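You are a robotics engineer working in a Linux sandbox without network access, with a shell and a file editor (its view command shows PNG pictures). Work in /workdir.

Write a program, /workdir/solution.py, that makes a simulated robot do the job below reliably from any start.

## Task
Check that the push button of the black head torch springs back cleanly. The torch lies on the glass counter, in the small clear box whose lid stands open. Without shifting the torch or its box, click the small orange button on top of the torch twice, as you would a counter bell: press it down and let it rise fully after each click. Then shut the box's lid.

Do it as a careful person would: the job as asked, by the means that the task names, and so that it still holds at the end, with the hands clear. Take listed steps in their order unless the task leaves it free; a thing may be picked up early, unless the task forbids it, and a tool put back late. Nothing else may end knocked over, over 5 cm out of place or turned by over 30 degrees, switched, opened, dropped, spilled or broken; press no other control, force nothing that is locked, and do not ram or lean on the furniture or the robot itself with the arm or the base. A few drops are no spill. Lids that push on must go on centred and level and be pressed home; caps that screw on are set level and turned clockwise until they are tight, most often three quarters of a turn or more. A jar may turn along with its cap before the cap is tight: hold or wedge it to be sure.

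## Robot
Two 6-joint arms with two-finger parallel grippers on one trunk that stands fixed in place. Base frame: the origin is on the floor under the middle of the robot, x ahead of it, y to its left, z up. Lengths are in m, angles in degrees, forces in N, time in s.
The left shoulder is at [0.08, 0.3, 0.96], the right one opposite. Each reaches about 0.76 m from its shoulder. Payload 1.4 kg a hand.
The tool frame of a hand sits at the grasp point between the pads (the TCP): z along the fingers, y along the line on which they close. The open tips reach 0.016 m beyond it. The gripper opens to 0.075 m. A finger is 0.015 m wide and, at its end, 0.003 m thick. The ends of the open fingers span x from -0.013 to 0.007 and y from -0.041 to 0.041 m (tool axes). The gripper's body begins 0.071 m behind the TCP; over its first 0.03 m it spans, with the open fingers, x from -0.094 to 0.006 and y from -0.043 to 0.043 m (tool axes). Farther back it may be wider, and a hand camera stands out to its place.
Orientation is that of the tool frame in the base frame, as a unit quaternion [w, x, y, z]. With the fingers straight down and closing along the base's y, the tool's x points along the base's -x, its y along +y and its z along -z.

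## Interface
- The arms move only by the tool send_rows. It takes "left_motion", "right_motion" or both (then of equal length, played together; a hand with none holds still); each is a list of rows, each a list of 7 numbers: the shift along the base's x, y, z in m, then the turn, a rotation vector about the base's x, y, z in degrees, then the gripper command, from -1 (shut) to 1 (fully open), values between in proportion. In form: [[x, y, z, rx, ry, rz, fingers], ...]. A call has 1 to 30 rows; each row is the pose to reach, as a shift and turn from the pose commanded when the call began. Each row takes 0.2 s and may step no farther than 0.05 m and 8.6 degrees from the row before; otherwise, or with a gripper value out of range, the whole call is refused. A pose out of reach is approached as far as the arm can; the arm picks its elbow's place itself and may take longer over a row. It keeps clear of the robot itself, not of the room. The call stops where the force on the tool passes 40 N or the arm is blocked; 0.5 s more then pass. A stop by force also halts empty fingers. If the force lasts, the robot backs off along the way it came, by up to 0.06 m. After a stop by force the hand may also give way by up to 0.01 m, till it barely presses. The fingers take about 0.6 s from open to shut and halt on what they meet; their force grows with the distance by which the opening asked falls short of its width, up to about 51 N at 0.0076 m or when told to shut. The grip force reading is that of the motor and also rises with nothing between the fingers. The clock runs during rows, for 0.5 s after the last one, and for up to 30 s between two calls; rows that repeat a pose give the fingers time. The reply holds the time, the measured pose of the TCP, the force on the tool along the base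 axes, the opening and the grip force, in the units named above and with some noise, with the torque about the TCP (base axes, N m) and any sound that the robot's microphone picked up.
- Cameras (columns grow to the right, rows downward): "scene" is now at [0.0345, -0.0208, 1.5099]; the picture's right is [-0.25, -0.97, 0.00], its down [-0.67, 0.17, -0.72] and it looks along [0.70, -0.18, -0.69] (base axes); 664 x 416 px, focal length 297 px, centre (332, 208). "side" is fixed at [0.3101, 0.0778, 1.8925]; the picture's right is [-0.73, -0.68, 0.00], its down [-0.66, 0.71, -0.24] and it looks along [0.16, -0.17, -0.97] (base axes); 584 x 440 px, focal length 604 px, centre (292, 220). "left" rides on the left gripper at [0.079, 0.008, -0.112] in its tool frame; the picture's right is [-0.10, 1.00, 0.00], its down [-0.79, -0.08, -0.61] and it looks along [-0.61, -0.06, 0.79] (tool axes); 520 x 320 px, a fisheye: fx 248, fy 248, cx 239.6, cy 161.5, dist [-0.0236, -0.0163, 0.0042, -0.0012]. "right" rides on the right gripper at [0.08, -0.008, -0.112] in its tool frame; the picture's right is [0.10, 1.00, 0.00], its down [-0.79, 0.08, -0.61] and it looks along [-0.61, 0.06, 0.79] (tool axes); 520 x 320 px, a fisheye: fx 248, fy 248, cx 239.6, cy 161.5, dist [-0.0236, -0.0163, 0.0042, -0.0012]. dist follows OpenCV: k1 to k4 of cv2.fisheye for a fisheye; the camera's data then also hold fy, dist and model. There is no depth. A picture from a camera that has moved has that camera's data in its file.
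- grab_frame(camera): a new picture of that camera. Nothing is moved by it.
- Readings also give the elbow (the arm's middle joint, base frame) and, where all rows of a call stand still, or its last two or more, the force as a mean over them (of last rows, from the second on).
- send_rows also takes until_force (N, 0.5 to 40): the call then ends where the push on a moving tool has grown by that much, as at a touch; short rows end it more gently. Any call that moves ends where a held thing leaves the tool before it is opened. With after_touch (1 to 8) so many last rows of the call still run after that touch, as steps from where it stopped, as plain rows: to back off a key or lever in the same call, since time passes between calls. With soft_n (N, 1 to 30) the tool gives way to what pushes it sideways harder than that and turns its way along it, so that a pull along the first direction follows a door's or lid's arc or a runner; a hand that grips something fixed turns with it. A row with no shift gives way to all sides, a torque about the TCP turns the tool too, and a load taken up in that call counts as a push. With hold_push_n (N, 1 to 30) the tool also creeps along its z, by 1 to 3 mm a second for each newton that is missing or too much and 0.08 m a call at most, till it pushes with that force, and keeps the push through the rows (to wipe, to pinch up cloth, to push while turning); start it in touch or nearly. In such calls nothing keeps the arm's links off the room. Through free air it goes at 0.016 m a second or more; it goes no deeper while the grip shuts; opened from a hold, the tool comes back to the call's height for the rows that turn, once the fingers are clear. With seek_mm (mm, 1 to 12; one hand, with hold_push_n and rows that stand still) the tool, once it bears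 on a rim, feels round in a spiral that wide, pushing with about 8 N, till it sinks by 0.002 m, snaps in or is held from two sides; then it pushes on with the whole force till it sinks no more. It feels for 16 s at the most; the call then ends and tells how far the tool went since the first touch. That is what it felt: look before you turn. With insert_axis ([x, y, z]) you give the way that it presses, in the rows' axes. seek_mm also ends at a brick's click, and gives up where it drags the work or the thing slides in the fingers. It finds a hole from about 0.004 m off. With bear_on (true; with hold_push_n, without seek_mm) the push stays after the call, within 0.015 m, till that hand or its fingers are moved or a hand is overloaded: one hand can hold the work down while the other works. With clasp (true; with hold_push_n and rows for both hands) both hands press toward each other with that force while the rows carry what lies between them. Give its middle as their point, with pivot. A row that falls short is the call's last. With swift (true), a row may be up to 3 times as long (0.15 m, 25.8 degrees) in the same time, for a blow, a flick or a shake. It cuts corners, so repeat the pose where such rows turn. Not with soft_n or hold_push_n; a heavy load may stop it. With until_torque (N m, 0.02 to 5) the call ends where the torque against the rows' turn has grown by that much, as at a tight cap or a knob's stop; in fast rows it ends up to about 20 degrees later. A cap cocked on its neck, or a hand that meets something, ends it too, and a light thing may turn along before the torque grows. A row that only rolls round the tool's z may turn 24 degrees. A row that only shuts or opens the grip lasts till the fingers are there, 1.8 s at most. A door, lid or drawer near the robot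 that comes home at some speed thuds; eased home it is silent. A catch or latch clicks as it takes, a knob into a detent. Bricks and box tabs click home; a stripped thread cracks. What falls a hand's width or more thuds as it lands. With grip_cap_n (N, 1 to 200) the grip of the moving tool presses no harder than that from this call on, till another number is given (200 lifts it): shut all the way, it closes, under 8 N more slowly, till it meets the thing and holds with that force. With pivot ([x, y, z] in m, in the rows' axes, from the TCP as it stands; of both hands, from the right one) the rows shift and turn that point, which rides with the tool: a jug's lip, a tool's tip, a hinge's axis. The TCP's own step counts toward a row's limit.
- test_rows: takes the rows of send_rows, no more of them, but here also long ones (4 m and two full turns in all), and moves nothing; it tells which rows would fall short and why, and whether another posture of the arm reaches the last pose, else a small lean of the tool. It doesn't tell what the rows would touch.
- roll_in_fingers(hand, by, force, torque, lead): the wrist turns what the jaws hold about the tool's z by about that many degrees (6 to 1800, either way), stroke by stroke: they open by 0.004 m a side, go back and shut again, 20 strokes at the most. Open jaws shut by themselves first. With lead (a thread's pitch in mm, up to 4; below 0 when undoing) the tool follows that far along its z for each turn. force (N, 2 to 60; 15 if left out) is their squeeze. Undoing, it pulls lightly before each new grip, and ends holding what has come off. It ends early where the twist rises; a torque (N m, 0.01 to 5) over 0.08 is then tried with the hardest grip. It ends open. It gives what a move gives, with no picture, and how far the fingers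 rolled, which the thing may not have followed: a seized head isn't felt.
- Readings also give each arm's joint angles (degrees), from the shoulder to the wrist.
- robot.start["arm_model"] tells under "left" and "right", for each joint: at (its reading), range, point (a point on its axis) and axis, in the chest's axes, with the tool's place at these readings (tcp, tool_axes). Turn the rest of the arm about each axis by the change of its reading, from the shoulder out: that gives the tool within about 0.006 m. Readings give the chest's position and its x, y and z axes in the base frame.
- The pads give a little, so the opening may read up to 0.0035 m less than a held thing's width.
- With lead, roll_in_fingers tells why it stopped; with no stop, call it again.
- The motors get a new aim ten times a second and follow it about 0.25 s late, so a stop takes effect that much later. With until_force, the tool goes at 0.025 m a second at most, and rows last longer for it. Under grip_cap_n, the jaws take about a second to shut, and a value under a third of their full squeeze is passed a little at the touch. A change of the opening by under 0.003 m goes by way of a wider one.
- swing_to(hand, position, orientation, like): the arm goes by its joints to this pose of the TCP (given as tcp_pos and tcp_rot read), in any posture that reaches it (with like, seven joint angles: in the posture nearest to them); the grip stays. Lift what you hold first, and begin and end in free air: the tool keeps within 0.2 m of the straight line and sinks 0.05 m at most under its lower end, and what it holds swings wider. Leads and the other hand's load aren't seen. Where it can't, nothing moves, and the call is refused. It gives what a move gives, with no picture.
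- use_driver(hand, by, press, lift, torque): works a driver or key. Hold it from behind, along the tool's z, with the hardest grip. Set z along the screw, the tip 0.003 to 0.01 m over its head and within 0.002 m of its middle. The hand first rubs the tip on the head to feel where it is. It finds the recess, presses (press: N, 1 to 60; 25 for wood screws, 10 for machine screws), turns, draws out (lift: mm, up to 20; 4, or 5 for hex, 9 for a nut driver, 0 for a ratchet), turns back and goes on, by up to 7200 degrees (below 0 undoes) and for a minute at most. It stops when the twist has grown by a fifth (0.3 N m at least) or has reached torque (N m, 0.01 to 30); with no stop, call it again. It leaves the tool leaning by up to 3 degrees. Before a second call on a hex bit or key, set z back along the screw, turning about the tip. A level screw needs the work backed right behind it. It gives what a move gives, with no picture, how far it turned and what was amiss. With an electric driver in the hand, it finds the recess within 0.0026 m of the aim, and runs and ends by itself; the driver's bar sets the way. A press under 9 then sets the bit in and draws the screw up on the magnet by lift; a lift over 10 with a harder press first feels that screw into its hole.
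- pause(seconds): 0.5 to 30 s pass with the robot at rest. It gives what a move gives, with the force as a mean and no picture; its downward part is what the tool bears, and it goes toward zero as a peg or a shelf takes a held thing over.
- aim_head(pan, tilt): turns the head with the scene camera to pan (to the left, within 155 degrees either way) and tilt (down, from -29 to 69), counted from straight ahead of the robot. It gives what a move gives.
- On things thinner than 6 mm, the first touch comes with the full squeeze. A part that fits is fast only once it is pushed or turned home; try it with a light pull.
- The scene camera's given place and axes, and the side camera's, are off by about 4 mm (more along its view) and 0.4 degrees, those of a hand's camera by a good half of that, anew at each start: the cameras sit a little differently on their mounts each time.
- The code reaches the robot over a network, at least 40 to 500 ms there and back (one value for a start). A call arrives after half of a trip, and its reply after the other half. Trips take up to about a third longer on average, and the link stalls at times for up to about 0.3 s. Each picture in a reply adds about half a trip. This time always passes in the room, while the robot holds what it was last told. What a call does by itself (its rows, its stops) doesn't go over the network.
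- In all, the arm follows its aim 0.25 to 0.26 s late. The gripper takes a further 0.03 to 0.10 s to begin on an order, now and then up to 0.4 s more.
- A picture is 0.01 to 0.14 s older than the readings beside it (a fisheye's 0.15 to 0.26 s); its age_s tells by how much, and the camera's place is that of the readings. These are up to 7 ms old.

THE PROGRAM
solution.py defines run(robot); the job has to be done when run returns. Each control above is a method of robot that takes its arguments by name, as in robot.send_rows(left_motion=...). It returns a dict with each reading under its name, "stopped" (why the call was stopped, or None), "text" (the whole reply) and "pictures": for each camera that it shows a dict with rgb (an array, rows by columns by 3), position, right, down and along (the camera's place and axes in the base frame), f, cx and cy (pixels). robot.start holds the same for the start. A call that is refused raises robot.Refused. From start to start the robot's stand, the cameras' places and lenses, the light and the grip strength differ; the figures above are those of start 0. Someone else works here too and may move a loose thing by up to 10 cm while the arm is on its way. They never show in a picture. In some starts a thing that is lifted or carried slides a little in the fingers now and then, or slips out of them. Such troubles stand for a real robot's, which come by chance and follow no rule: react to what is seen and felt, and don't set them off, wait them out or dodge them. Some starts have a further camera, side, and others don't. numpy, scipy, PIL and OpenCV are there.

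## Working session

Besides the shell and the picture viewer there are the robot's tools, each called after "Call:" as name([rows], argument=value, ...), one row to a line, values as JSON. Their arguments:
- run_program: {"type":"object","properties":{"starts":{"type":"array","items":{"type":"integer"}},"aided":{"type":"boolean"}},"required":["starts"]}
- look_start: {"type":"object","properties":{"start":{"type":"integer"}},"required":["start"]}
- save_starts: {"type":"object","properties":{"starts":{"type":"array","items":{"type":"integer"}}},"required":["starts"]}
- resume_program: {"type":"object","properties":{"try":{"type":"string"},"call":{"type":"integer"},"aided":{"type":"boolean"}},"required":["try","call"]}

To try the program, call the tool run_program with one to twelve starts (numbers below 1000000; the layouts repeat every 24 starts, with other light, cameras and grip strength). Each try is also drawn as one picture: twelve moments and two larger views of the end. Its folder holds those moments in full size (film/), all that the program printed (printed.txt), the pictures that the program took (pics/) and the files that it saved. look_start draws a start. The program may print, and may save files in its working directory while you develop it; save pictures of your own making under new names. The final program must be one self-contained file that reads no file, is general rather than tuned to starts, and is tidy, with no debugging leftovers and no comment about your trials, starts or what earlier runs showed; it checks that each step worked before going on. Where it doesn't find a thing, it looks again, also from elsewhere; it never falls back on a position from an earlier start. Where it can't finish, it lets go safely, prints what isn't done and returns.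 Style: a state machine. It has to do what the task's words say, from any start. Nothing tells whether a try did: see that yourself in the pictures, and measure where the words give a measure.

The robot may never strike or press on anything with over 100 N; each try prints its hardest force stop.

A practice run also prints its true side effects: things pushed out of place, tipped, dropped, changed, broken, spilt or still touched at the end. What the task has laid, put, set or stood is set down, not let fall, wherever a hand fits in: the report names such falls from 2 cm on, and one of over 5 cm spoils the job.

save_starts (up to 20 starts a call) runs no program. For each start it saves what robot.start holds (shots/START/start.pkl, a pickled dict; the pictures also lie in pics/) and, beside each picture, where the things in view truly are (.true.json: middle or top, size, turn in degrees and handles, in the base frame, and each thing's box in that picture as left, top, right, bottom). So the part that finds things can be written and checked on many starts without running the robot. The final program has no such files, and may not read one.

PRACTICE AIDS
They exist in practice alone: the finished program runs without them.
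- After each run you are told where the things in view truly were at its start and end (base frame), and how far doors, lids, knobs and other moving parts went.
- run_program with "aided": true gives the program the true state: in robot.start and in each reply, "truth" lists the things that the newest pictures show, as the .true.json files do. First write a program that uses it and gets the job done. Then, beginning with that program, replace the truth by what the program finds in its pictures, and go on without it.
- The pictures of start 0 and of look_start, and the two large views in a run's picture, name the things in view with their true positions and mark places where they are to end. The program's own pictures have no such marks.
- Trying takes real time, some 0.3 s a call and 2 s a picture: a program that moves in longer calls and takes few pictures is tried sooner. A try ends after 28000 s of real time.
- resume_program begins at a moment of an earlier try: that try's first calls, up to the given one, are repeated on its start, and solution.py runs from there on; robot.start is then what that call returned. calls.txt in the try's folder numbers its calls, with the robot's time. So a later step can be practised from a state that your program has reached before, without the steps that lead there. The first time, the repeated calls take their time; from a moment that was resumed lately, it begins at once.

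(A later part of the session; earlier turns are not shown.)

Call:
run_program(starts=[0,1,2,4,6,12,16,17], aided=true)

```text
start 0: the program ran to its end; ended at 117 s after 82 calls; force stops 0; side effects: none; picture: runs/015_start0/film.png
truly, at the start (base frame, m): torch box lid middle [0.545, -0.099, 0.993], turned to 105.0 degrees (shut 0.0, open 105.0); head torch middle [0.544, -0.03, 0.923], turned -90.0 degrees; clear torch box middle [0.545, -0.03, 0.923], turned -90.0 degrees; silver middle frame middle [0.646, 0.162, 0.903], turned -2.0 degrees; phone battery middle [0.692, -0.221, 0.907], turned -36.0 degrees; white foam sheet middle [0.685, -0.245, 0.766], turned -90.0 degrees; opened phone middle [0.699, -0.211, 0.908], turned -36.0 degrees; red work mat top [0.713, -0.323, 0.903], turned -90.0 degrees; grey back cover middle [0.651, -0.013, 0.901], turned -179.0 degrees; plum 6.5 inch screen guard middle [0.7, -0.414, 0.9], turned -77.0 degrees; white foam sheet middle [0.712, 0.21, 0.766], turned -90.0 degrees
truly, at the end (base frame, m): torch button middle [0.544, -0.036, 0.939], slid to -0.0 (shut 0.0, open 0.002); torch box lid middle [0.545, -0.099, 0.993], turned to 105.0 degrees (shut 0.0, open 105.0); head torch middle [0.55, -0.036, 0.923], turned -93.0 degrees; clear torch box middle [0.545, -0.03, 0.923], turned -90.0 degrees; silver middle frame middle [0.646, 0.162, 0.903], turned -2.0 degrees; phone battery middle [0.692, -0.221, 0.907], turned -36.0 degrees; white foam sheet middle [0.685, -0.245, 0.766], turned -90.0 degrees; opened phone middle [0.699, -0.211, 0.908], turned -36.0 degrees; red work mat top [0.713, -0.323, 0.903], turned -90.0 degrees; grey back cover middle [0.651, -0.013, 0.901],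 turned -179.0 degrees; plum 6.5 inch screen guard middle [0.7, -0.414, 0.9], turned -77.0 degrees
truly, parts that move: torch box lid turns from 0 (shut) to 105 (open) degrees: 105 at the start, 105 to 105 on the way, 105 at the end; tweezers leg turns from 0 (shut) to 3 (open) degrees: 3 at the start, 3 to 3 on the way, 3 at the end; swivel cap turns from 0 (shut) to 360 (open) degrees: 0 at the start, 0 to 0 on the way, 0 at the end; torch button slides from 0 (shut) to 2 (open) mm: -0 at the start, -0 to 1.5 on the way, -0 at the end
    move 64 l t96.1 [542.5 -28.9 959.5] [ 0.  -0.2 -0.7  0.2  0.   0. ]  -0.0 [0.549, -0.035, 0.923] 105.0
      move 65 l t97.1 [542.6 -29.  959.6] [ 0.  -0.3 -0.7 -0.2  0.   0. ]  -0.0 [0.549, -0.035, 0.923] 105.0
      move 66 l t98.1 [544.6 -30.6 960.5] [ 0.  -0.  -1.2  0.6  0.   0. ]  -0.0 [0.549, -0.035, 0.923] 105.0
      move 67 l t99.2 [545.  -29.1 966.5] [ 0.1 -0.1  0.3 -0.3  0.3  0. ]  -0.0 [0.549, -0.035, 0.923] 105.0
      move 68 l t100.2 [543.4 -28.9 963.1] [ 0.  -0.  -0.5  0.2  0.   0. ]  -0.0 [0.549, -0.035, 0.923] 105.0
  sight left m0.92 edge [-1.   0.2 24.3] torch [544.4 -29.2 938.8] yaw-3.5 glow1.36 [ 2.   2.7 -5. ] [0.549, -0.035, 0.923]
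      move 70 l t102.1 [542.8 -29.6 951.5] [-0.1  0.8 -0.3  0.  -0.1  0. ]  -0.0 [0.549, -0.035, 0.923] 105.0
  sight left m0.88 edge [-1.2  0.4 12.8] torch [544.  -30.  938.8] yaw-3.6 glow1.42 [ 2.   2.7 -5. ] [0.549, -0.035, 0.923]
      move 72 l t103.3 [543.5 -29.8 947.3] [ 0.   0.8 -1.1  0.6  0.   0. ]  -0.0 [0.549, -0.035, 0.923] 105.0
  sight left m0.89 edge [-0.5 -0.1  8.3] torch [544.  -29.7 939. ] yaw-3.6 glow1.42 [ 2.   2.7 -5. ] [0.549, -0.035, 0.923]
      move 74 l t105.8 [541.5 -28.5 950.3] [ 0.  -0.2 -1.6  0.7  0.   0. ] click -0.0 [0.549, -0.035, 0.923] 105.0
  sight left m0.89 edge [-2.6  1.3 10.9] torch [543.9 -30.  939.4] yaw-3.6 glow1.60 [ 2.   2.7 -5. ] [0.549, -0.035, 0.923]
TAP 2 3.5 0 click glow 1.42 -> 1.60 edge [-0.5 -0.1  8.3] [-2.6  1.3 10.9] [0.549, -0.035, 0.923] [0.549, -0.035, 0.923]
LINE_UP
      move 76 l t107.1 [543.3 -29.5 953.5] [ 0.  -0.3 -1.  -0.1  0.   0. ]  -0.0 [0.549, -0.035, 0.923] 105.0
      move 77 l t108.1 [544.4 -29.7 954.9] [ 0.  -0.4 -0.8 -0.3  0.   0. ]  -0.0 [0.549, -0.035, 0.923] 105.0
  sight left m0.89 edge [-0.2  0.  15.6] torch [544.6 -29.7 939.3] yaw-3.6 glow1.60 [ 2.   2.7 -5. ] [0.549, -0.035, 0.923]
      move 79 l t110.6 [544.1 -28.7 942.7] [ 0.1 -2.3  0.6 -0.6  0.   0. ]  -0.0 [0.55, -0.036, 0.923] 105.0
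  sight left m0.90 edge [-2.1  1.2  2.6] torch [546.2 -30.  940.1] yaw-3.3 glow1.43 [ 2.   2.7 -5. ] [0.55, -0.036, 0.923]
TAP 2 5.5 0 None glow 1.60 -> 1.43 edge [-0.2  0.  15.6] [-2.1  1.2  2.6] [0.549, -0.035, 0.923] [0.55, -0.036, 0.923]
      move 81 l t112.9 [ 535.4  -24.  1069.8] [ 0.1 -1.   0.1 -0.1  0.1 -0.1]  -0.0 [0.55, -0.036, 0.923] 105.0
      move 82 l t117.0 [304.4 298.9 995.7] [-0.6 -0.2  0.2  0.4  0.3 -0.5]  -0.0 [0.55, -0.036, 0.923] 105.0
Not done: the button was clicked 0 times, not 2.
Not done: the lid is not shut.

start 1: the program ran to its end; ended at 76 s after 56 calls; force stops 0; side effects: none; picture: runs/015_start1/film.png
truly, at the start (base frame, m): torch box lid middle [0.595, -0.049, 0.993], turned to 105.0 degrees (shut 0.0, open 105.0); silver middle frame middle [0.696, 0.212, 0.903], turned -2.0 degrees; head torch middle [0.594, 0.02, 0.923], turned -90.0 degrees; clear torch box middle [0.595, 0.02, 0.923], turned -90.0 degrees; plum 6.5 inch screen guard middle [0.75, -0.364, 0.9], turned -77.0 degrees
truly, at the end (base frame, m): torch button middle [0.59, 0.018, 0.939], slid to -0.0 (shut 0.0, open 0.002); torch box lid middle [0.595, -0.049, 0.993], turned to 105.0 degrees (shut 0.0, open 105.0); head torch middle [0.597, 0.018, 0.923], turned -90.0 degrees; clear torch box middle [0.595, 0.02, 0.923], turned -90.0 degrees; silver middle frame middle [0.696, 0.212, 0.903], turned -2.0 degrees; plum 6.5 inch screen guard middle [0.75, -0.364, 0.9], turned -77.0 degrees
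truly, parts that move: torch box lid turns from 0 (shut) to 105 (open) degrees: 105 at the start, 105 to 105 on the way, 105 at the end; tweezers leg turns from 0 (shut) to 3 (open) degrees: 3 at the start, 3 to 3 on the way, 3 at the end; swivel cap turns from 0 (shut) to 360 (open) degrees: 0 at the start, 0 to 0 on the way, 0 at the end; torch button slides from 0 (shut) to 2 (open) mm: -0 at the start, -0 to 1.5 on the way, -0 at the end
 4.5 1 click/None glow 1.47 -> 3.09 edge [ 0.2 -0.3  6.7] [-1.8  0.6  6.3] [0.595, 0.019, 0.923] [0.595, 0.019, 0.923]
LINE_UP
      move 40 l t54.4 [588.    8.3 964.9] [ 0.  -0.7 -0.6  0.2  0.   0. ]  -0.0 [0.595, 0.019, 0.923] 105.0
  sight left m0.95 edge [ 0.8  0.  10.3] torch [587.2   8.3 954.6] yaw-1.9 glow3.07 [0.3 1.7 1.5] [0.595, 0.019, 0.923]
      move 42 l t57.1 [588.9   8.4 967.9] [ 0.  -1.4  1.  -0.6 -0.2  0.1]  -0.0 [0.596, 0.018, 0.923] 105.0
  sight left m0.88 edge [ 1.3  1.3 12.8] torch [587.5   7.2 955.1] yaw-1.8 glow3.04 [0.3 1.7 1.5] [0.596, 0.018, 0.923]
TAP 1 4.5 0 None glow 3.07 -> 3.04 edge [ 0.8  0.  10.3] [ 1.3  1.3 12.8] [0.595, 0.019, 0.923] [0.596, 0.018, 0.923]
LINE_UP
      move 44 l t58.8 [587.8   7.7 968.4] [ 0.  -1.2  0.6 -0.5 -0.3  0.1]  -0.0 [0.596, 0.018, 0.923] 105.0
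  sight left m0.93 edge [ 0.5  0.9 12.9] torch [587.3   6.8 955.5] yaw-1.9 glow3.06 [0.3 1.7 1.5] [0.596, 0.018, 0.923]
      move 46 l t61.6 [586.8   8.7 962.2] [ 0.  -1.7  0.6 -0.8 -0.1  0. ] click -0.0 [0.597, 0.018, 0.923] 105.0
  sight left m0.92 edge [-1.2  2.   7.1] torch [588.    6.6 955.1] yaw-2.0 glow1.48 [0.3 1.7 1.5] [0.597, 0.018, 0.923]
TAP 2 3.5 0 click glow 3.06 -> 1.48 edge [ 0.5  0.9 12.9] [-1.2  2.   7.1] [0.596, 0.018, 0.923] [0.597, 0.018, 0.923]
LINE_UP
      move 48 l t63.2 [589.9   7.3 970.5] [ 0.1 -1.   0.4 -0.4 -0.4  0.2]  -0.0 [0.597, 0.018, 0.923] 105.0
      move 49 l t64.4 [588.    5.5 971.5] [ 0.1 -1.   0.4 -0.1 -0.   0.2]  -0.0 [0.597, 0.018, 0.923] 105.0
      move 50 l t65.6 [586.6   6.1 970.6] [ 0.1 -0.9  0.3 -0.5  0.2  0.2]  -0.0 [0.597, 0.018, 0.923] 105.0
      move 51 l t66.7 [587.9   6.6 970.9] [ 0.1 -0.3 -1.1  0.7  0.3  0. ]  -0.0 [0.597, 0.018, 0.923] 105.0
  sight left m0.93 edge [-0.6 -0.9 16.4] torch [588.6   7.5 954.5] yaw-1.9 glow1.43 [0.3 1.7 1.5] [0.597, 0.018, 0.923]
      move 53 l t69.8 [586.7   7.7 968.4] [ 0.  -0.7 -0.6  0.1  0.1  0.1] click -0.0 [0.597, 0.018, 0.923] 105.0
  sight left m0.90 edge [-1.3  0.5 13.1] torch [588.    7.2 955.3] yaw-1.8 glow2.93 [0.3 1.7 1.5] [0.597, 0.018, 0.923]
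TAP 2 5.5 0 click glow 1.43 -> 2.93 edge [-0.6 -0.9 16.4] [-1.3  0.5 13.1] [0.597, 0.018, 0.923] [0.597, 0.018, 0.923]
      move 55 l t72.3 [ 576.3   12.2 1076.7] [ 0.  -0.8  0.1 -0.4 -0.1  0.1]  -0.0 [0.597, 0.018, 0.923] 105.0
      move 56 l t76.2 [309.4 299.4 987.3] [ 0.3 -0.6  0.3  0.   0.4  0.1]  -0.0 [0.597, 0.018, 0.923] 105.0
Not done: the button was clicked 0 times, not 2.
Not done: the lid is not shut.

start 2: the program ran to its end; ended at 64 s after 50 calls; force stops 0; side effects: none; picture: runs/015_start2/film.png
truly, at the start (base frame, m): torch box lid middle [0.545, -0.049, 0.993], turned to 105.0 degrees (shut 0.0, open 105.0); head torch middle [0.544, 0.02, 0.923], turned -90.0 degrees; clear torch box middle [0.545, 0.02, 0.923], turned -90.0 degrees; silver middle frame middle [0.646, 0.212, 0.903], turned -2.0 degrees; phone battery middle [0.692, -0.171, 0.907], turned -36.0 degrees; white foam sheet middle [0.685, -0.195, 0.766], turned -90.0 degrees; grey back cover middle [0.651, 0.037, 0.901], turned -179.0 degrees; red work mat top [0.713, -0.273, 0.903], turned -90.0 degrees; opened phone middle [0.699, -0.161, 0.908], turned -36.0 degrees; plum 6.5 inch screen guard middle [0.7, -0.364, 0.9], turned -77.0 degrees; white foam sheet middle [0.712, 0.26, 0.766], turned -90.0 degrees
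truly, at the end (base frame, m): torch button middle [0.537, 0.02, 0.939], slid to -0.0 (shut 0.0, open 0.002); torch box lid middle [0.545, -0.049, 0.993], turned to 105.0 degrees (shut 0.0, open 105.0); head torch middle [0.543, 0.02, 0.923], turned -90.0 degrees; clear torch box middle [0.545, 0.02, 0.923], turned -90.0 degrees; silver middle frame middle [0.646, 0.212, 0.903], turned -2.0 degrees; phone battery middle [0.692, -0.171, 0.907], turned -36.0 degrees; white foam sheet middle [0.685, -0.195, 0.766], turned -90.0 degrees; red work mat top [0.713, -0.273, 0.903], turned -90.0 degrees; opened phone middle [0.699, -0.161, 0.908], turned -36.0 degrees; plum 6.5 inch screen guard middle [0.7, -0.364, 0.9], turned -77.0 degrees; grey back cover middle [0.651, 0.037, 0.901], turned -179.0 degrees
truly, parts that move: torch box lid turns from 0 (shut) to 105 (open) degrees: 105 at the start, 105 to 105 on the way, 105 at the end; tweezers leg turns from 0 (shut) to 3 (open) degrees: 3 at the start, 3 to 3 on the way, 3 at the end; swivel cap turns from 0 (shut) to 360 (open) degrees: 0 at the start, 0 to 0 on the way, 0 at the end; torch button slides from 0 (shut) to 2 (open) mm: -0 at the start, -0 to 1.5 on the way, -0 at the end
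02, 0.923]
LINE_UP
      move 34 l t42.5 [539.3  16.  962.4] [ 0.  -1.1  0.2 -0.1  0.   0. ]  -0.0 [0.543, 0.02, 0.923] 105.0
      move 35 l t43.6 [538.9  15.4 963.5] [ 0.  -1.   0.3 -0.1 -0.3  0. ]  -0.0 [0.543, 0.02, 0.923] 105.0
  sight left m0.98 edge [ 0.9  0.3 14.1] torch [538.   15.1 949.3] yaw0.8 glow1.27 [ 0.3 -0.4 -3.1] [0.543, 0.02, 0.923]
      move 37 l t45.4 [537.1  16.7 943.7] [-0.1  2.1  1.2  0.8  0.5 -0.2]  0.0015 [0.543, 0.02, 0.923] 105.0
      move 38 l t47.0 [538.3  16.4 963.2] [ 0.  -0.8 -0.1 -0.2  0.   0. ]  -0.0 [0.543, 0.02, 0.923] 105.0
  sight left m0.98 edge [-0.1  0.7 13.7] torch [538.4  15.7 949.5] yaw0.9 glow1.28 [ 0.3 -0.4 -3.1] [0.543, 0.02, 0.923]
TAP 1 4.5 1 None/None glow 1.27 -> 1.28 edge [ 0.9  0.3 14.1] [-0.1  0.7 13.7] [0.543, 0.02, 0.923] [0.543, 0.02, 0.923]
LINE_UP
      move 40 l t49.6 [536.8  17.2 956.3] [ 0.  -1.3 -0.4 -0.1 -0.1  0. ]  -0.0 [0.543, 0.02, 0.923] 105.0
  sight left m0.98 edge [-1.6  1.6  6.8] torch [538.4  15.6 949.5] yaw1.0 glow1.31 [ 0.3 -0.4 -3.1] [0.543, 0.02, 0.923]
TAP 1 4.5 0 None glow 1.28 -> 1.31 edge [-0.1  0.7 13.7] [-1.6  1.6  6.8] [0.543, 0.02, 0.923] [0.543, 0.02, 0.923]
LINE_UP
      move 42 l t51.2 [539.9  15.7 964.9] [ 0.1 -0.5 -0.4  0.2 -0.   0. ]  -0.0 [0.543, 0.02, 0.923] 105.0
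      move 43 l t52.3 [538.7  15.2 964.3] [ 0.  -0.3 -1.   0.7 -0.2  0. ]  -0.0 [0.543, 0.02, 0.923] 105.0
  sight left m0.98 edge [ 0.4 -0.3 14.8] torch [538.3  15.5 949.5] yaw1.0 glow1.27 [ 0.3 -0.4 -3.1] [0.543, 0.02, 0.923]
      move 45 l t55.1 [537.4  15.4 959.8] [-0.1 -1.3  0.3 -0.4 -0.1  0. ]  -0.0 [0.543, 0.02, 0.923] 105.0
  sight left m0.98 edge [-0.6  0.5 10.6] torch [537.9  14.8 949.2] yaw0.9 glow1.29 [ 0.3 -0.4 -3.1] [0.543, 0.02, 0.923]
TAP 2 3.5 0 None glow 1.27 -> 1.29 edge [ 0.4 -0.3 14.8] [-0.6  0.5 10.6] [0.543, 0.02, 0.923] [0.543, 0.02, 0.923]
LINE_UP
      move 47 l t57.9 [538.   15.4 962.3] [ 0.1 -1.4  0.9 -0.6  0.   0. ]  -0.0 [0.543, 0.02, 0.923] 105.0
  sight left m0.98 edge [ 0.1  0.6 12.8] torch [537.9  14.8 949.6] yaw0.9 glow1.29 [ 0.3 -0.4 -3.1] [0.543, 0.02, 0.923]
TAP 2 5.5 0 None glow 1.29 -> 1.29 edge [-0.6  0.5 10.6] [ 0.1  0.6 12.8] [0.543, 0.02, 0.923] [0.543, 0.02, 0.923]
      move 49 l t60.5 [ 527.    21.  1069.9] [ 0.1 -0.7 -0.1 -0.1 -0.1  0. ]  -0.0 [0.543, 0.02, 0.923] 105.0
      move 50 l t64.2 [301.5 242.5 988.1] [-0.2 -0.4  0.2  0.2  0.  -0.1]  -0.0 [0.543, 0.02, 0.923] 105.0
Not done: the button was clicked 0 times, not 2.
Not done: the lid is not shut.

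start 4: the program ran to its end; ended at 87 s after 64 calls; force stops 0; side effects: none; picture: runs/015_start4/film.png
truly, at the start (base frame, m): torch box lid middle [0.595, -0.049, 0.993], turned to 105.0 degrees (shut 0.0, open 105.0); silver middle frame middle [0.696, 0.212, 0.903], turned -2.0 degrees; head torch middle [0.594, 0.02, 0.923], turned -90.0 degrees; clear torch box middle [0.595, 0.02, 0.923], turned -90.0 degrees
truly, at the end (base frame, m): torch button middle [0.594, 0.015, 0.939], slid to -0.0 (shut 0.0, open 0.002); torch box lid middle [0.595, -0.049, 0.993], turned to 105.0 degrees (shut 0.0, open 105.0); clear torch box middle [0.595, 0.02, 0.923], turned -90.0 degrees; silver middle frame middle [0.696, 0.212, 0.903], turned -2.0 degrees; head torch middle [0.6, 0.015, 0.923], turned -93.0 degrees
truly, parts that move: torch box lid turns from 0 (shut) to 105 (open) degrees: 105 at the start, 105 to 105 on the way, 105 at the end; tweezers leg turns from 0 (shut) to 3 (open) degrees: 3 at the start, 3 to 3 on the way, 3 at the end; swivel cap turns from 0 (shut) to 360 (open) degrees: 0 at the start, 0 to 0 on the way, 0 at the end; torch button slides from 0 (shut) to 2 (open) mm: -0 at the start, -0 to 1.5 on the way, -0 at the end
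[ 1.4 -4.3 -4.5] [0.598, 0.017, 0.923]
      move 47 l t68.0 [590.9  16.6 951.7] [ 0.  -1.3 -0.5  0.1  0.1  0. ] click -0.0 [0.599, 0.017, 0.923] 105.0
  sight left m0.91 edge [-0.7  0.9  7. ] torch [591.6  15.7 944.7] yaw-0.3 glow1.44 [ 1.4 -4.3 -4.5] [0.599, 0.017, 0.923]
TAP 1 4.5 0 click glow 1.42 -> 1.44 edge [ 1.1  0.1 15. ] [-0.7  0.9  7. ] [0.598, 0.017, 0.923] [0.599, 0.017, 0.923]
LINE_UP
      move 49 l t70.3 [589.3  17.5 949.1] [ 0.  -1.2 -0.8  0.2  0.  -0.1]  -0.0 [0.6, 0.015, 0.923] 105.0
  sight left m0.92 edge [-2.7  3.3  3.8] torch [591.9  14.1 945.3] yaw-3.7 glow1.45 [ 1.4 -4.3 -4.5] [0.6, 0.015, 0.923]
TAP 2 3.5 0 None glow 1.44 -> 1.45 edge [-0.7  0.9  7. ] [-2.7  3.3  3.8] [0.599, 0.017, 0.923] [0.6, 0.015, 0.923]
LINE_UP
      move 51 l t71.6 [590.   17.5 956. ] [ 0.  -1.  -0.4  0.  -0.1 -0.1]  -0.0 [0.6, 0.015, 0.923] 105.0
  sight left m0.89 edge [-2.   3.  11.2] torch [591.9  14.4 944.9] yaw-3.7 glow1.43 [ 1.4 -4.3 -4.5] [0.6, 0.015, 0.923]
      move 53 l t72.6 [590.8  15.9 958.3] [ 0.1 -1.  -0.1 -0.8 -0.2  0. ]  -0.0 [0.6, 0.015, 0.923] 105.0
      move 54 l t73.6 [594.1  13.4 965.4] [ 0.1 -0.4 -0.6  0.3 -0.2 -0.1]  -0.0 [0.6, 0.015, 0.923] 105.0
      move 55 l t74.5 [592.4  14.  964.3] [ 0.1 -0.2 -1.   0.9 -0.2 -0.2]  -0.0 [0.6, 0.015, 0.923] 105.0
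      move 56 l t75.5 [590.3  14.7 966.4] [ 0.  -0.3  0.  -0.2 -0.2  0. ]  -0.0 [0.6, 0.015, 0.923] 105.0
      move 57 l t76.4 [591.6  14.2 967.9] [ 0.  -0.3  0.2 -0.6 -0.2  0. ]  -0.0 [0.6, 0.015, 0.923] 105.0
  sight left m0.92 edge [-0.5 -0.5 23.8] torch [592.1  14.7 944.1] yaw-3.8 glow1.38 [ 1.4 -4.3 -4.5] [0.6, 0.015, 0.923]
      move 59 l t78.1 [592.   13.5 957.7] [ 0.   1.1 -0.3  0.1 -0.2 -0.1]  -0.0 [0.6, 0.015, 0.923] 105.0
  sight left m0.90 edge [ 0.4 -0.9 13.8] torch [591.7  14.5 943.9] yaw-3.7 glow1.41 [ 1.4 -4.3 -4.5] [0.6, 0.015, 0.923]
      move 61 l t80.6 [592.3  13.8 949.8] [ 0.  -1.7  0.4 -0.3  0.  -0.1] click -0.0 [0.6, 0.015, 0.923] 105.0
  sight left m0.94 edge [-0.3 -0.6  4.7] torch [592.7  14.4 945.1] yaw-3.6 glow1.48 [ 1.4 -4.3 -4.5] [0.6, 0.015, 0.923]
TAP 2 5.5 0 click glow 1.41 -> 1.48 edge [ 0.4 -0.9 13.8] [-0.3 -0.6  4.7] [0.6, 0.015, 0.923] [0.6, 0.015, 0.923]
      move 63 l t82.7 [ 583.    18.5 1070.6] [ 0.1 -1.   0.1  0.   0.  -0.1]  -0.0 [0.6, 0.015, 0.923] 105.0
      move 64 l t86.7 [307.8 298.2 986.7] [-0.2 -0.7  0.4  0.2  0.2 -0.5]  -0.0 [0.6, 0.015, 0.923] 105.0
Not done: the button was clicked 0 times, not 2.
Not done: the lid is not shut.

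start 6: the program ran to its end; ended at 95 s after 67 calls; force stops 0; side effects: none; picture: runs/015_start6/film.png
truly, at the start (base frame, m): torch box lid middle [0.595, -0.049, 0.993], turned to 105.0 degrees (shut 0.0, open 105.0); head torch middle [0.594, 0.02, 0.923], turned -90.0 degrees; clear torch box middle [0.595, 0.02, 0.923], turned -90.0 degrees; silver middle frame middle [0.696, 0.212, 0.903], turned -2.0 degrees; plum 6.5 inch screen guard middle [0.75, -0.364, 0.9], turned -77.0 degrees
truly, at the end (base frame, m): torch button middle [0.597, 0.011, 0.939], slid to -0.0 (shut 0.0, open 0.002); torch box lid middle [0.595, -0.049, 0.993], turned to 105.0 degrees (shut 0.0, open 105.0); clear torch box middle [0.595, 0.02, 0.923], turned -90.0 degrees; silver middle frame middle [0.696, 0.212, 0.903], turned -2.0 degrees; head torch middle [0.603, 0.009, 0.923], turned -103.0 degrees; plum 6.5 inch screen guard middle [0.75, -0.364, 0.9], turned -77.0 degrees
truly, parts that move: torch box lid turns from 0 (shut) to 105 (open) degrees: 105 at the start, 105 to 105 on the way, 105 at the end; tweezers leg turns from 0 (shut) to 3 (open) degrees: 3 at the start, 3 to 3 on the way, 3 at the end; swivel cap turns from 0 (shut) to 360 (open) degrees: 0 at the start, 0 to 0 on the way, 0 at the end; torch button slides from 0 (shut) to 2 (open) mm: -0 at the start, -0 to 0.3 on the way, -0 at the end
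m0.98 edge [ 0.1 -0.  22. ] torch [596.3  12.9 938.2] yaw-10.9 glow2.45 [ 1.4 -0.5 -4.4] [0.6, 0.011, 0.923]
      move 51 l t72.8 [595.4  13.6 946.8] [ 0.   0.9 -0.5  0.2  0.   0.1]  -0.0 [0.6, 0.011, 0.923] 105.0
  sight left m0.94 edge [-1.   0.6  8.4] torch [596.3  12.8 938.4] yaw-10.9 glow2.41 [ 1.4 -0.5 -4.4] [0.6, 0.011, 0.923]
      move 53 l t74.5 [596.8  12.7 945. ] [ 0.   0.6 -0.5  0.4  0.   0.1]  -0.0 [0.6, 0.011, 0.923] 105.0
  sight left m0.93 edge [0.9 0.4 6.7] torch [595.9  12.5 938.3] yaw-11.0 glow2.44 [ 1.4 -0.5 -4.4] [0.6, 0.011, 0.923]
      move 55 l t77.2 [595.5  13.7 944.1] [ 0.  -1.2 -0.5  0.   0.   0. ] click -0.0 [0.601, 0.011, 0.923] 105.0
  sight left m0.94 edge [-1.9  1.   5.5] torch [597.2  12.4 938.6] yaw-10.9 glow1.09 [ 1.4 -0.5 -4.4] [0.601, 0.011, 0.923]
TAP 1 4.5 0 click glow 2.44 -> 1.09 edge [0.9 0.4 6.7] [-1.9  1.   5.5] [0.6, 0.011, 0.923] [0.601, 0.011, 0.923]
LINE_UP
      move 57 l t78.8 [597.4  13.1 950.1] [ 0.  -0.9 -0.2 -0.3 -0.2  0. ]  -0.0 [0.601, 0.011, 0.923] 105.0
      move 58 l t80.1 [597.6  12.6 950.5] [ 0.  -0.9 -0.3 -0.3 -0.4  0. ]  -0.0 [0.601, 0.011, 0.923] 105.0
  sight left m0.97 edge [ 0.3  0.8 12.2] torch [597.1  11.9 938.3] yaw-11.0 glow1.05 [ 1.4 -0.5 -4.4] [0.601, 0.011, 0.923]
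      move 60 l t83.0 [597.2  12.8 945.6] [ 0.1 -1.9  1.1 -0.8  0.   0. ] click -0.0 [0.602, 0.01, 0.923] 105.0
  sight left m0.96 edge [-1.   1.7  6.4] torch [597.8  10.9 939.1] yaw-10.8 glow1.17 [ 1.4 -0.5 -4.4] [0.602, 0.01, 0.923]
TAP 2 3.5 0 click glow 1.05 -> 1.17 edge [ 0.3  0.8 12.2] [-1.   1.7  6.4] [0.601, 0.011, 0.923] [0.602, 0.01, 0.923]
LINE_UP
      move 62 l t84.7 [598.5  11.1 950.1] [ 0.1 -1.5  0.8 -0.5 -0.1  0.1]  -0.0 [0.602, 0.01, 0.923] 105.0
  sight left m0.97 edge [ 0.6  0.2 11.4] torch [597.9  11.  938.7] yaw-10.8 glow1.17 [ 1.4 -0.5 -4.4] [0.602, 0.01, 0.923]
      move 64 l t87.7 [599.8  11.  942.5] [ 0.  -2.8  2.  -1.1  0.1  0. ] click -0.0 [0.603, 0.009, 0.923] 105.0
  sight left m1.00 edge [0.  0.5 3.7] torch [599.7  10.6 938.8] yaw-10.8 glow1.00 [ 1.4 -0.5 -4.4] [0.603, 0.009, 0.923]
TAP 2 5.5 0 click glow 1.17 -> 1.00 edge [ 0.6  0.2 11.4] [0.  0.5 3.7] [0.602, 0.01, 0.923] [0.603, 0.009, 0.923]
      move 66 l t90.4 [ 591.9   14.3 1062.9] [ 0.  -1.6  1.3 -0.5  0.1  0. ]  -0.0 [0.603, 0.009, 0.923] 105.0
      move 67 l t94.6 [305.5 295.5 990.8] [-0.3 -0.5  0.2  0.4  0.2 -0.5]  -0.0 [0.603, 0.009, 0.923] 105.0
Not done: the button was clicked 0 times, not 2.
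Not done: the lid is not shut.

start 12: the program ran to its end; ended at 51 s after 46 calls; force stops 0; side effects: none; picture: runs/015_start12/film.png
truly, at the start (base frame, m): torch box lid middle [0.495, 0.001, 0.993], turned to 105.0 degrees (shut 0.0, open 105.0); head torch middle [0.494, 0.07, 0.923], turned -90.0 degrees; silver middle frame middle [0.596, 0.262, 0.903], turned -2.0 degrees; clear torch box middle [0.495, 0.07, 0.923], turned -90.0 degrees; grey back cover middle [0.601, 0.087, 0.901], turned -179.0 degrees; gold-edged phone case middle [0.715, 0.376, 0.905], turned -25.0 degrees; old screen middle [0.661, -0.415, 0.901], turned -91.0 degrees; white foam sheet middle [0.662, 0.31, 0.766], turned -90.0 degrees; black phone middle [0.729, 0.246, 0.904], turned -99.0 degrees
truly, at the end (base frame, m): torch button middle [0.487, 0.07, 0.939], slid to -0.0 (shut 0.0, open 0.002); torch box lid middle [0.495, 0.001, 0.993], turned to 105.0 degrees (shut 0.0, open 105.0); head torch middle [0.493, 0.07, 0.923], turned -90.0 degrees; clear torch box middle [0.495, 0.07, 0.923], turned -90.0 degrees; silver middle frame middle [0.596, 0.262, 0.903], turned -2.0 degrees; grey back cover middle [0.601, 0.087, 0.901], turned -179.0 degrees; gold-edged phone case middle [0.715, 0.376, 0.905], turned -25.0 degrees; old screen middle [0.661, -0.415, 0.901], turned -91.0 degrees; white foam sheet middle [0.662, 0.31, 0.766], turned -90.0 degrees; black phone middle [0.729, 0.246, 0.904], turned -99.0 degrees
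truly, parts that move: torch box lid turns from 0 (shut) to 105 (open) degrees: 105 at the start, 105 to 105 on the way, 105 at the end; tweezers leg turns from 0 (shut) to 3 (open) degrees: 3 at the start, 3 to 3 on the way, 3 at the end; torch button slides from 0 (shut) to 2 (open) mm: -0 at the start, -0 to 1.5 on the way, -0 at the end; swivel cap turns from 0 (shut) to 360 (open) degrees: 0 at the start, 0 to 0 on the way, 0 at the end
ght left m0.99 edge [ 0.6 -0.6 16.2] torch [488.7  65.9 947.4] yaw2.4 glow1.20 [ 3.2 -0.6 -4.4] [0.493, 0.07, 0.923]
      move 31 l t32.2 [487.   66.  940.6] [-0.1  2.   0.6  1.   0.4 -0.2]  0.0015 [0.493, 0.07, 0.923] 105.0
      move 32 l t33.6 [488.2  66.2 964.5] [ 0.  -0.5 -0.3 -0.1 -0.1 -0.1]  -0.0 [0.493, 0.07, 0.923] 105.0
  sight left m1.00 edge [-0.3  0.4 17.2] torch [488.5  65.8 947.3] yaw2.5 glow1.20 [ 3.2 -0.6 -4.4] [0.493, 0.07, 0.923]
TAP 1 4.5 1 None/None glow 1.20 -> 1.20 edge [ 0.6 -0.6 16.2] [-0.3  0.4 17.2] [0.493, 0.07, 0.923] [0.493, 0.07, 0.923]
LINE_UP
      move 34 l t35.8 [486.7  67.  962.8] [ 0.1 -0.8 -0.2 -0.3  0.   0. ]  -0.0 [0.493, 0.07, 0.923] 105.0
  sight left m0.97 edge [-2.   1.5 15.2] torch [488.7  65.6 947.5] yaw2.4 glow1.21 [ 3.2 -0.6 -4.4] [0.493, 0.07, 0.923]
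TAP 1 4.5 0 None glow 1.20 -> 1.21 edge [-0.3  0.4 17.2] [-2.   1.5 15.2] [0.493, 0.07, 0.923] [0.493, 0.07, 0.923]
LINE_UP
      move 36 l t37.0 [489.7  66.1 966.9] [ 0.1 -0.5 -0.2 -0.1  0.   0. ]  -0.0 [0.493, 0.07, 0.923] 105.0
      move 37 l t38.0 [489.4  65.6 967.4] [ 0.  -0.4 -0.2  0.2 -0.2  0. ]  -0.0 [0.493, 0.07, 0.923] 105.0
  sight left m0.99 edge [ 1.  -0.1 19.9] torch [488.3  65.7 947.5] yaw2.4 glow1.20 [ 3.2 -0.6 -4.4] [0.493, 0.07, 0.923]
      move 39 l t39.8 [488.8  66.  958.6] [ 0.   0.8 -0.3  0.1 -0.2  0. ]  -0.0 [0.493, 0.07, 0.923] 105.0
  sight left m0.99 edge [ 0.3  0.2 11.9] torch [488.5  65.7 946.7] yaw2.5 glow1.21 [ 3.2 -0.6 -4.4] [0.493, 0.07, 0.923]
      move 41 l t42.2 [488.1  65.4 961.6] [-0.1 -0.7  0.  -0.1 -0.1 -0.1] click -0.0 [0.493, 0.07, 0.923] 105.0
  sight left m0.97 edge [-0.4 -0.2 14.1] torch [488.5  65.6 947.6] yaw2.4 glow1.21 [ 3.2 -0.6 -4.4] [0.493, 0.07, 0.923]
TAP 2 3.5 0 click glow 1.21 -> 1.21 edge [ 0.3  0.2 11.9] [-0.4 -0.2 14.1] [0.493, 0.07, 0.923] [0.493, 0.07, 0.923]
LINE_UP
      move 43 l t44.6 [486.7  65.5 959.8] [ 0.  -0.6 -0.8  0.3  0.1  0. ]  -0.0 [0.493, 0.07, 0.923] 105.0
  sight left m1.00 edge [-1.6  0.2 12.1] torch [488.3  65.4 947.7] yaw2.5 glow1.20 [ 3.2 -0.6 -4.4] [0.493, 0.07, 0.923]
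TAP 2 5.5 0 None glow 1.21 -> 1.20 edge [-0.4 -0.2 14.1] [-1.6  0.2 12.1] [0.493, 0.07, 0.923] [0.493, 0.07, 0.923]
      move 45 l t46.8 [ 474.    71.3 1078.2] [ 0.1 -1.1  0.6 -0.6  0.   0. ]  -0.0 [0.493, 0.07, 0.923] 105.0
      move 46 l t50.8 [ 307.6  300.1 1016.9] [-0.4 -0.2  0.2  0.2  0.2 -0.6]  -0.0 [0.493, 0.07, 0.923] 105.0
Not done: the button was clicked 0 times, not 2.
Not done: the lid is not shut.

start 16: the program ran to its end; ended at 55 s after 50 calls; force stops 0; side effects: none; picture: runs/015_start16/film.png
truly, at the start (base frame, m): torch box lid middle [0.495, -0.099, 0.993], turned to 105.0 degrees (shut 0.0, open 105.0); silver middle frame middle [0.596, 0.162, 0.903], turned -2.0 degrees; head torch middle [0.494, -0.03, 0.923], turned -90.0 degrees; clear torch box middle [0.495, -0.03, 0.923], turned -90.0 degrees; gold-edged phone case middle [0.715, 0.276, 0.905], turned -25.0 degrees; plum 6.5 inch screen guard middle [0.65, -0.414, 0.9], turned -77.0 degrees; old screen middle [0.661, -0.515, 0.901], turned -91.0 degrees
truly, at the end (base frame, m): torch button middle [0.487, -0.03, 0.939], slid to -0.0 (shut 0.0, open 0.002); torch box lid middle [0.495, -0.099, 0.993], turned to 105.0 degrees (shut 0.0, open 105.0); silver middle frame middle [0.596, 0.162, 0.903], turned -2.0 degrees; head torch middle [0.493, -0.03, 0.923], turned -90.0 degrees; clear torch box middle [0.495, -0.03, 0.923], turned -90.0 degrees; gold-edged phone case middle [0.715, 0.276, 0.905], turned -25.0 degrees; plum 6.5 inch screen guard middle [0.65, -0.414, 0.9], turned -77.0 degrees; grey back cover middle [0.601, -0.013, 0.901], turned -179.0 degrees; old screen middle [0.661, -0.515, 0.901], turned -91.0 degrees
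truly, parts that move: torch box lid turns from 0 (shut) to 105 (open) degrees: 105 at the start, 105 to 105 on the way, 105 at the end; tweezers leg turns from 0 (shut) to 3 (open) degrees: 3 at the start, 3 to 3 on the way, 3 at the end; swivel cap turns from 0 (shut) to 360 (open) degrees: 0 at the start, 0 to 0 on the way, 0 at the end; torch button slides from 0 (shut) to 2 (open) mm: -0 at the start, -0 to 1.5 on the way, -0 at the end
    move 33 l t34.6 [488.1 -28.  959.1] [ 0.1 -0.  -1.4  1.  -0.2  0. ]  -0.0 [0.494, -0.03, 0.923] 105.0
      move 34 l t35.6 [487.2 -28.9 959.1] [ 0.  -0.  -1.4  1.2 -0.4  0. ]  -0.0 [0.494, -0.03, 0.923] 105.0
      move 35 l t36.6 [485.5 -27.4 960.7] [ 0.  -0.2 -0.4  0.1 -0.1  0. ]  -0.0 [0.494, -0.03, 0.923] 105.0
      move 36 l t37.6 [487.5 -28.5 965.9] [ 0.  -0.2  0.5 -0.4 -0.1  0. ]  -0.0 [0.494, -0.03, 0.923] 105.0
      move 37 l t38.6 [486.9 -28.3 964.8] [ 0.  -0.2  0.3 -0.1 -0.1  0. ]  -0.0 [0.494, -0.03, 0.923] 105.0
  sight left m0.99 edge [-0.3 -0.8 22.1] torch [487.2 -27.5 942.7] yaw1.5 glow1.29 [ 4.  -0.4 -7.1] [0.494, -0.03, 0.923]
      move 39 l t40.4 [485.  -27.6 950.1] [ 0.   0.9 -0.8  0.4 -0.1  0. ]  -0.0 [0.494, -0.03, 0.923] 105.0
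  sight left m0.97 edge [-1.4  0.5  6.1] torch [486.4 -28.  943.9] yaw1.8 glow1.34 [ 4.  -0.4 -7.1] [0.494, -0.03, 0.923]
      move 41 l t41.6 [487.1 -28.1 949.9] [ 0.   0.6 -0.4  0.2 -0.1  0. ]  -0.0 [0.494, -0.03, 0.923] 105.0
  sight left m0.88 edge [-0.4 -1.   6.8] torch [487.4 -27.1 943.1] yaw1.5 glow1.31 [ 4.  -0.4 -7.1] [0.494, -0.03, 0.923]
      move 43 l t43.8 [486.4 -27.7 953.6] [ 0.  -1.  -0.4  0.  -0.1  0. ] click -0.0 [0.494, -0.03, 0.923] 105.0
  sight left m0.85 edge [-0.9 -0.3  9.3] torch [487.2 -27.4 944.3] yaw1.6 glow1.32 [ 4.  -0.4 -7.1] [0.494, -0.03, 0.923]
TAP 1 4.5 0 click glow 1.31 -> 1.32 edge [-0.4 -1.   6.8] [-0.9 -0.3  9.3] [0.494, -0.03, 0.923] [0.494, -0.03, 0.923]
LINE_UP
      move 45 l t46.2 [486.5 -27.4 952.6] [ 0.  -1.8  0.8 -0.6  0.   0. ] click -0.0 [0.494, -0.03, 0.923] 105.0
  sight left m0.91 edge [-1.   0.1  8.7] torch [487.6 -27.4 943.9] yaw1.5 glow1.34 [ 4.  -0.4 -7.1] [0.494, -0.03, 0.923]
TAP 2 3.5 0 click glow 1.32 -> 1.34 edge [-0.9 -0.3  9.3] [-1.   0.1  8.7] [0.494, -0.03, 0.923] [0.494, -0.03, 0.923]
LINE_UP
      move 47 l t48.6 [485.5 -25.7 955.8] [ 0.1 -0.3 -1.2  0.5  0.   0.1] click -0.0 [0.493, -0.03, 0.923] 105.0
  sight left m0.94 edge [-1.7  1.4 11.6] torch [487.2 -27.  944.3] yaw1.9 glow1.31 [ 4.  -0.4 -7.1] [0.493, -0.03, 0.923]
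TAP 2 5.5 0 click glow 1.34 -> 1.31 edge [-1.   0.1  8.7] [-1.7  1.4 11.6] [0.494, -0.03, 0.923] [0.493, -0.03, 0.923]
      move 49 l t50.9 [ 475.7  -19.7 1081.9] [ 0.1 -1.3  1.2 -0.6  0.1  0. ]  -0.0 [0.493, -0.03, 0.923] 105.0
      move 50 l t54.8 [ 306.8  300.  1015.5] [-0.4  0.  -0.4  0.8  0.3 -0.5]  -0.0 [0.493, -0.03, 0.923] 105.0
Not done: the button was clicked 0 times, not 2.
Not done: the lid is not shut.

start 17: the program ran to its end; ended at 82 s after 66 calls; force stops 0; side effects: none; picture: runs/015_start17/film.png
truly, at the start (base frame, m): torch box lid middle [0.495, -0.049, 0.993], turned to 105.0 degrees (shut 0.0, open 105.0); silver middle frame middle [0.596, 0.212, 0.903], turned -2.0 degrees; head torch middle [0.494, 0.02, 0.923], turned -90.0 degrees; clear torch box middle [0.495, 0.02, 0.923], turned -90.0 degrees; grey back cover middle [0.601, 0.037, 0.901], turned -179.0 degrees; gold-edged phone case middle [0.715, 0.326, 0.905], turned -25.0 degrees; white foam sheet middle [0.662, 0.26, 0.766], turned -90.0 degrees; old screen middle [0.661, -0.465, 0.901], turned -91.0 degrees; plum 6.5 inch screen guard middle [0.65, -0.364, 0.9], turned -77.0 degrees
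truly, at the end (base frame, m): torch button middle [0.487, 0.02, 0.939], slid to -0.0 (shut 0.0, open 0.002); torch box lid middle [0.495, -0.049, 0.993], turned to 105.0 degrees (shut 0.0, open 105.0); silver middle frame middle [0.596, 0.212, 0.903], turned -2.0 degrees; head torch middle [0.493, 0.02, 0.923], turned -90.0 degrees; clear torch box middle [0.495, 0.02, 0.923], turned -90.0 degrees; grey back cover middle [0.601, 0.037, 0.901], turned -179.0 degrees; gold-edged phone case middle [0.715, 0.326, 0.905], turned -25.0 degrees; white foam sheet middle [0.662, 0.26, 0.766], turned -90.0 degrees; old screen middle [0.661, -0.465, 0.901], turned -91.0 degrees; plum 6.5 inch screen guard middle [0.65, -0.364, 0.9], turned -77.0 degrees; black phone middle [0.729, 0.196, 0.904], turned -99.0 degrees
truly, parts that move: torch box lid turns from 0 (shut) to 105 (open) degrees: 105 at the start, 105 to 105 on the way, 105 at the end; tweezers leg turns from 0 (shut) to 3 (open) degrees: 3 at the start, 3 to 3 on the way, 3 at the end; swivel cap turns from 0 (shut) to 360 (open) degrees: 0 at the start, 0 to 0 on the way, 0 at the end; torch button slides from 0 (shut) to 2 (open) mm: -0 at the start, -0 to 1.5 on the way, -0 at the end
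1.7 14.8] [0.493, 0.02, 0.923] [0.493, 0.02, 0.923]
LINE_UP
      move 48 l t56.9 [488.4  15.6 965.8] [ 0.2 -0.2 -0.2 -0.3 -0.3  0.1]  -0.0 [0.493, 0.02, 0.923] 105.0
      move 49 l t58.1 [488.   14.3 967.3] [ 0.1 -0.2  0.1 -0.4 -0.3  0.2]  -0.0 [0.493, 0.02, 0.923] 105.0
      move 50 l t59.3 [488.2  14.3 966.8] [ 0.2 -0.2  0.   0.1 -0.3  0.2]  -0.0 [0.493, 0.02, 0.923] 105.0
      move 51 l t60.4 [486.9  13.9 966.5] [ 0.1 -0.2  0.   0.1 -0.2  0.2]  -0.0 [0.493, 0.02, 0.923] 105.0
      move 52 l t61.6 [486.8  14.6 968.5] [ 0.1 -0.2  0.5 -0.4  0.2  0.2]  -0.0 [0.493, 0.02, 0.923] 105.0
      move 53 l t62.8 [488.9  14.8 970.2] [ 0.1 -0.2  0.8 -0.3  0.1  0.2]  -0.0 [0.493, 0.02, 0.923] 105.0
      move 54 l t64.0 [487.4  14.6 968.5] [ 0.  -0.2  0.5 -0.  -0.2  0.2]  -0.0 [0.493, 0.02, 0.923] 105.0
  sight left m0.99 edge [ 0.8  0.3 21.7] torch [486.7  14.2 946.8] yaw-0.2 glow1.20 [ 0.2  2.1 -2.5] [0.493, 0.02, 0.923]
      move 56 l t66.2 [485.8  15.1 952.9] [ 0.   0.6 -0.3  0.3 -0.2  0.2]  -0.0 [0.493, 0.02, 0.923] 105.0
  sight left m1.00 edge [-0.8  1.1  6.7] torch [486.6  13.9 946.2] yaw-0.2 glow1.25 [ 0.2  2.1 -2.5] [0.493, 0.02, 0.923]
      move 58 l t67.8 [485.6  14.7 952.5] [ 0.1  0.5 -0.3 -0.  -0.1  0.2]  -0.0 [0.493, 0.02, 0.923] 105.0
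      move 59 l t68.9 [485.9  13.9 952.5] [ 0.   0.5 -0.3 -0.1 -0.1  0.2]  -0.0 [0.493, 0.02, 0.923] 105.0
  sight left m1.00 edge [-0.5  0.   6.4] torch [486.4  13.9 946.2] yaw-0.2 glow1.24 [ 0.2  2.1 -2.5] [0.493, 0.02, 0.923]
      move 61 l t71.8 [485.7  14.1 954.3] [ 0.  -1.4 -0.1  0.  -0.1  0. ] click -0.0 [0.493, 0.02, 0.923] 105.0
  sight left m1.00 edge [-0.8  0.4  7.3] torch [486.5  13.7 947. ] yaw-0.2 glow1.25 [ 0.2  2.1 -2.5] [0.493, 0.02, 0.923]
TAP 2 3.5 0 click glow 1.24 -> 1.25 edge [-0.5  0.   6.4] [-0.8  0.4  7.3] [0.493, 0.02, 0.923] [0.493, 0.02, 0.923]
LINE_UP
      move 63 l t74.6 [486.1  16.2 960.6] [ 0.2 -1.1  0.4 -0.5  0.   0.2]  -0.0 [0.493, 0.02, 0.923] 105.0
  sight left m1.00 edge [-1.   1.2 13.3] torch [487.1  15.  947.3] yaw-0.2 glow1.24 [ 0.2  2.1 -2.5] [0.493, 0.02, 0.923]
TAP 2 5.5 0 None glow 1.25 -> 1.24 edge [-0.8  0.4  7.3] [-1.   1.2 13.3] [0.493, 0.02, 0.923] [0.493, 0.02, 0.923]
      move 65 l t77.2 [ 474.1   20.3 1077.3] [-0.2 -0.7  0.8 -0.4 -0.3  0. ]  -0.0 [0.493, 0.02, 0.923] 105.0
      move 66 l t81.4 [ 310.3  299.4 1013.3] [-0.5 -0.7  0.4  0.   0.2 -0.6]  -0.0 [0.493, 0.02, 0.923] 105.0
Not done: the button was clicked 0 times, not 2.
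Not done: the lid is not shut.
```

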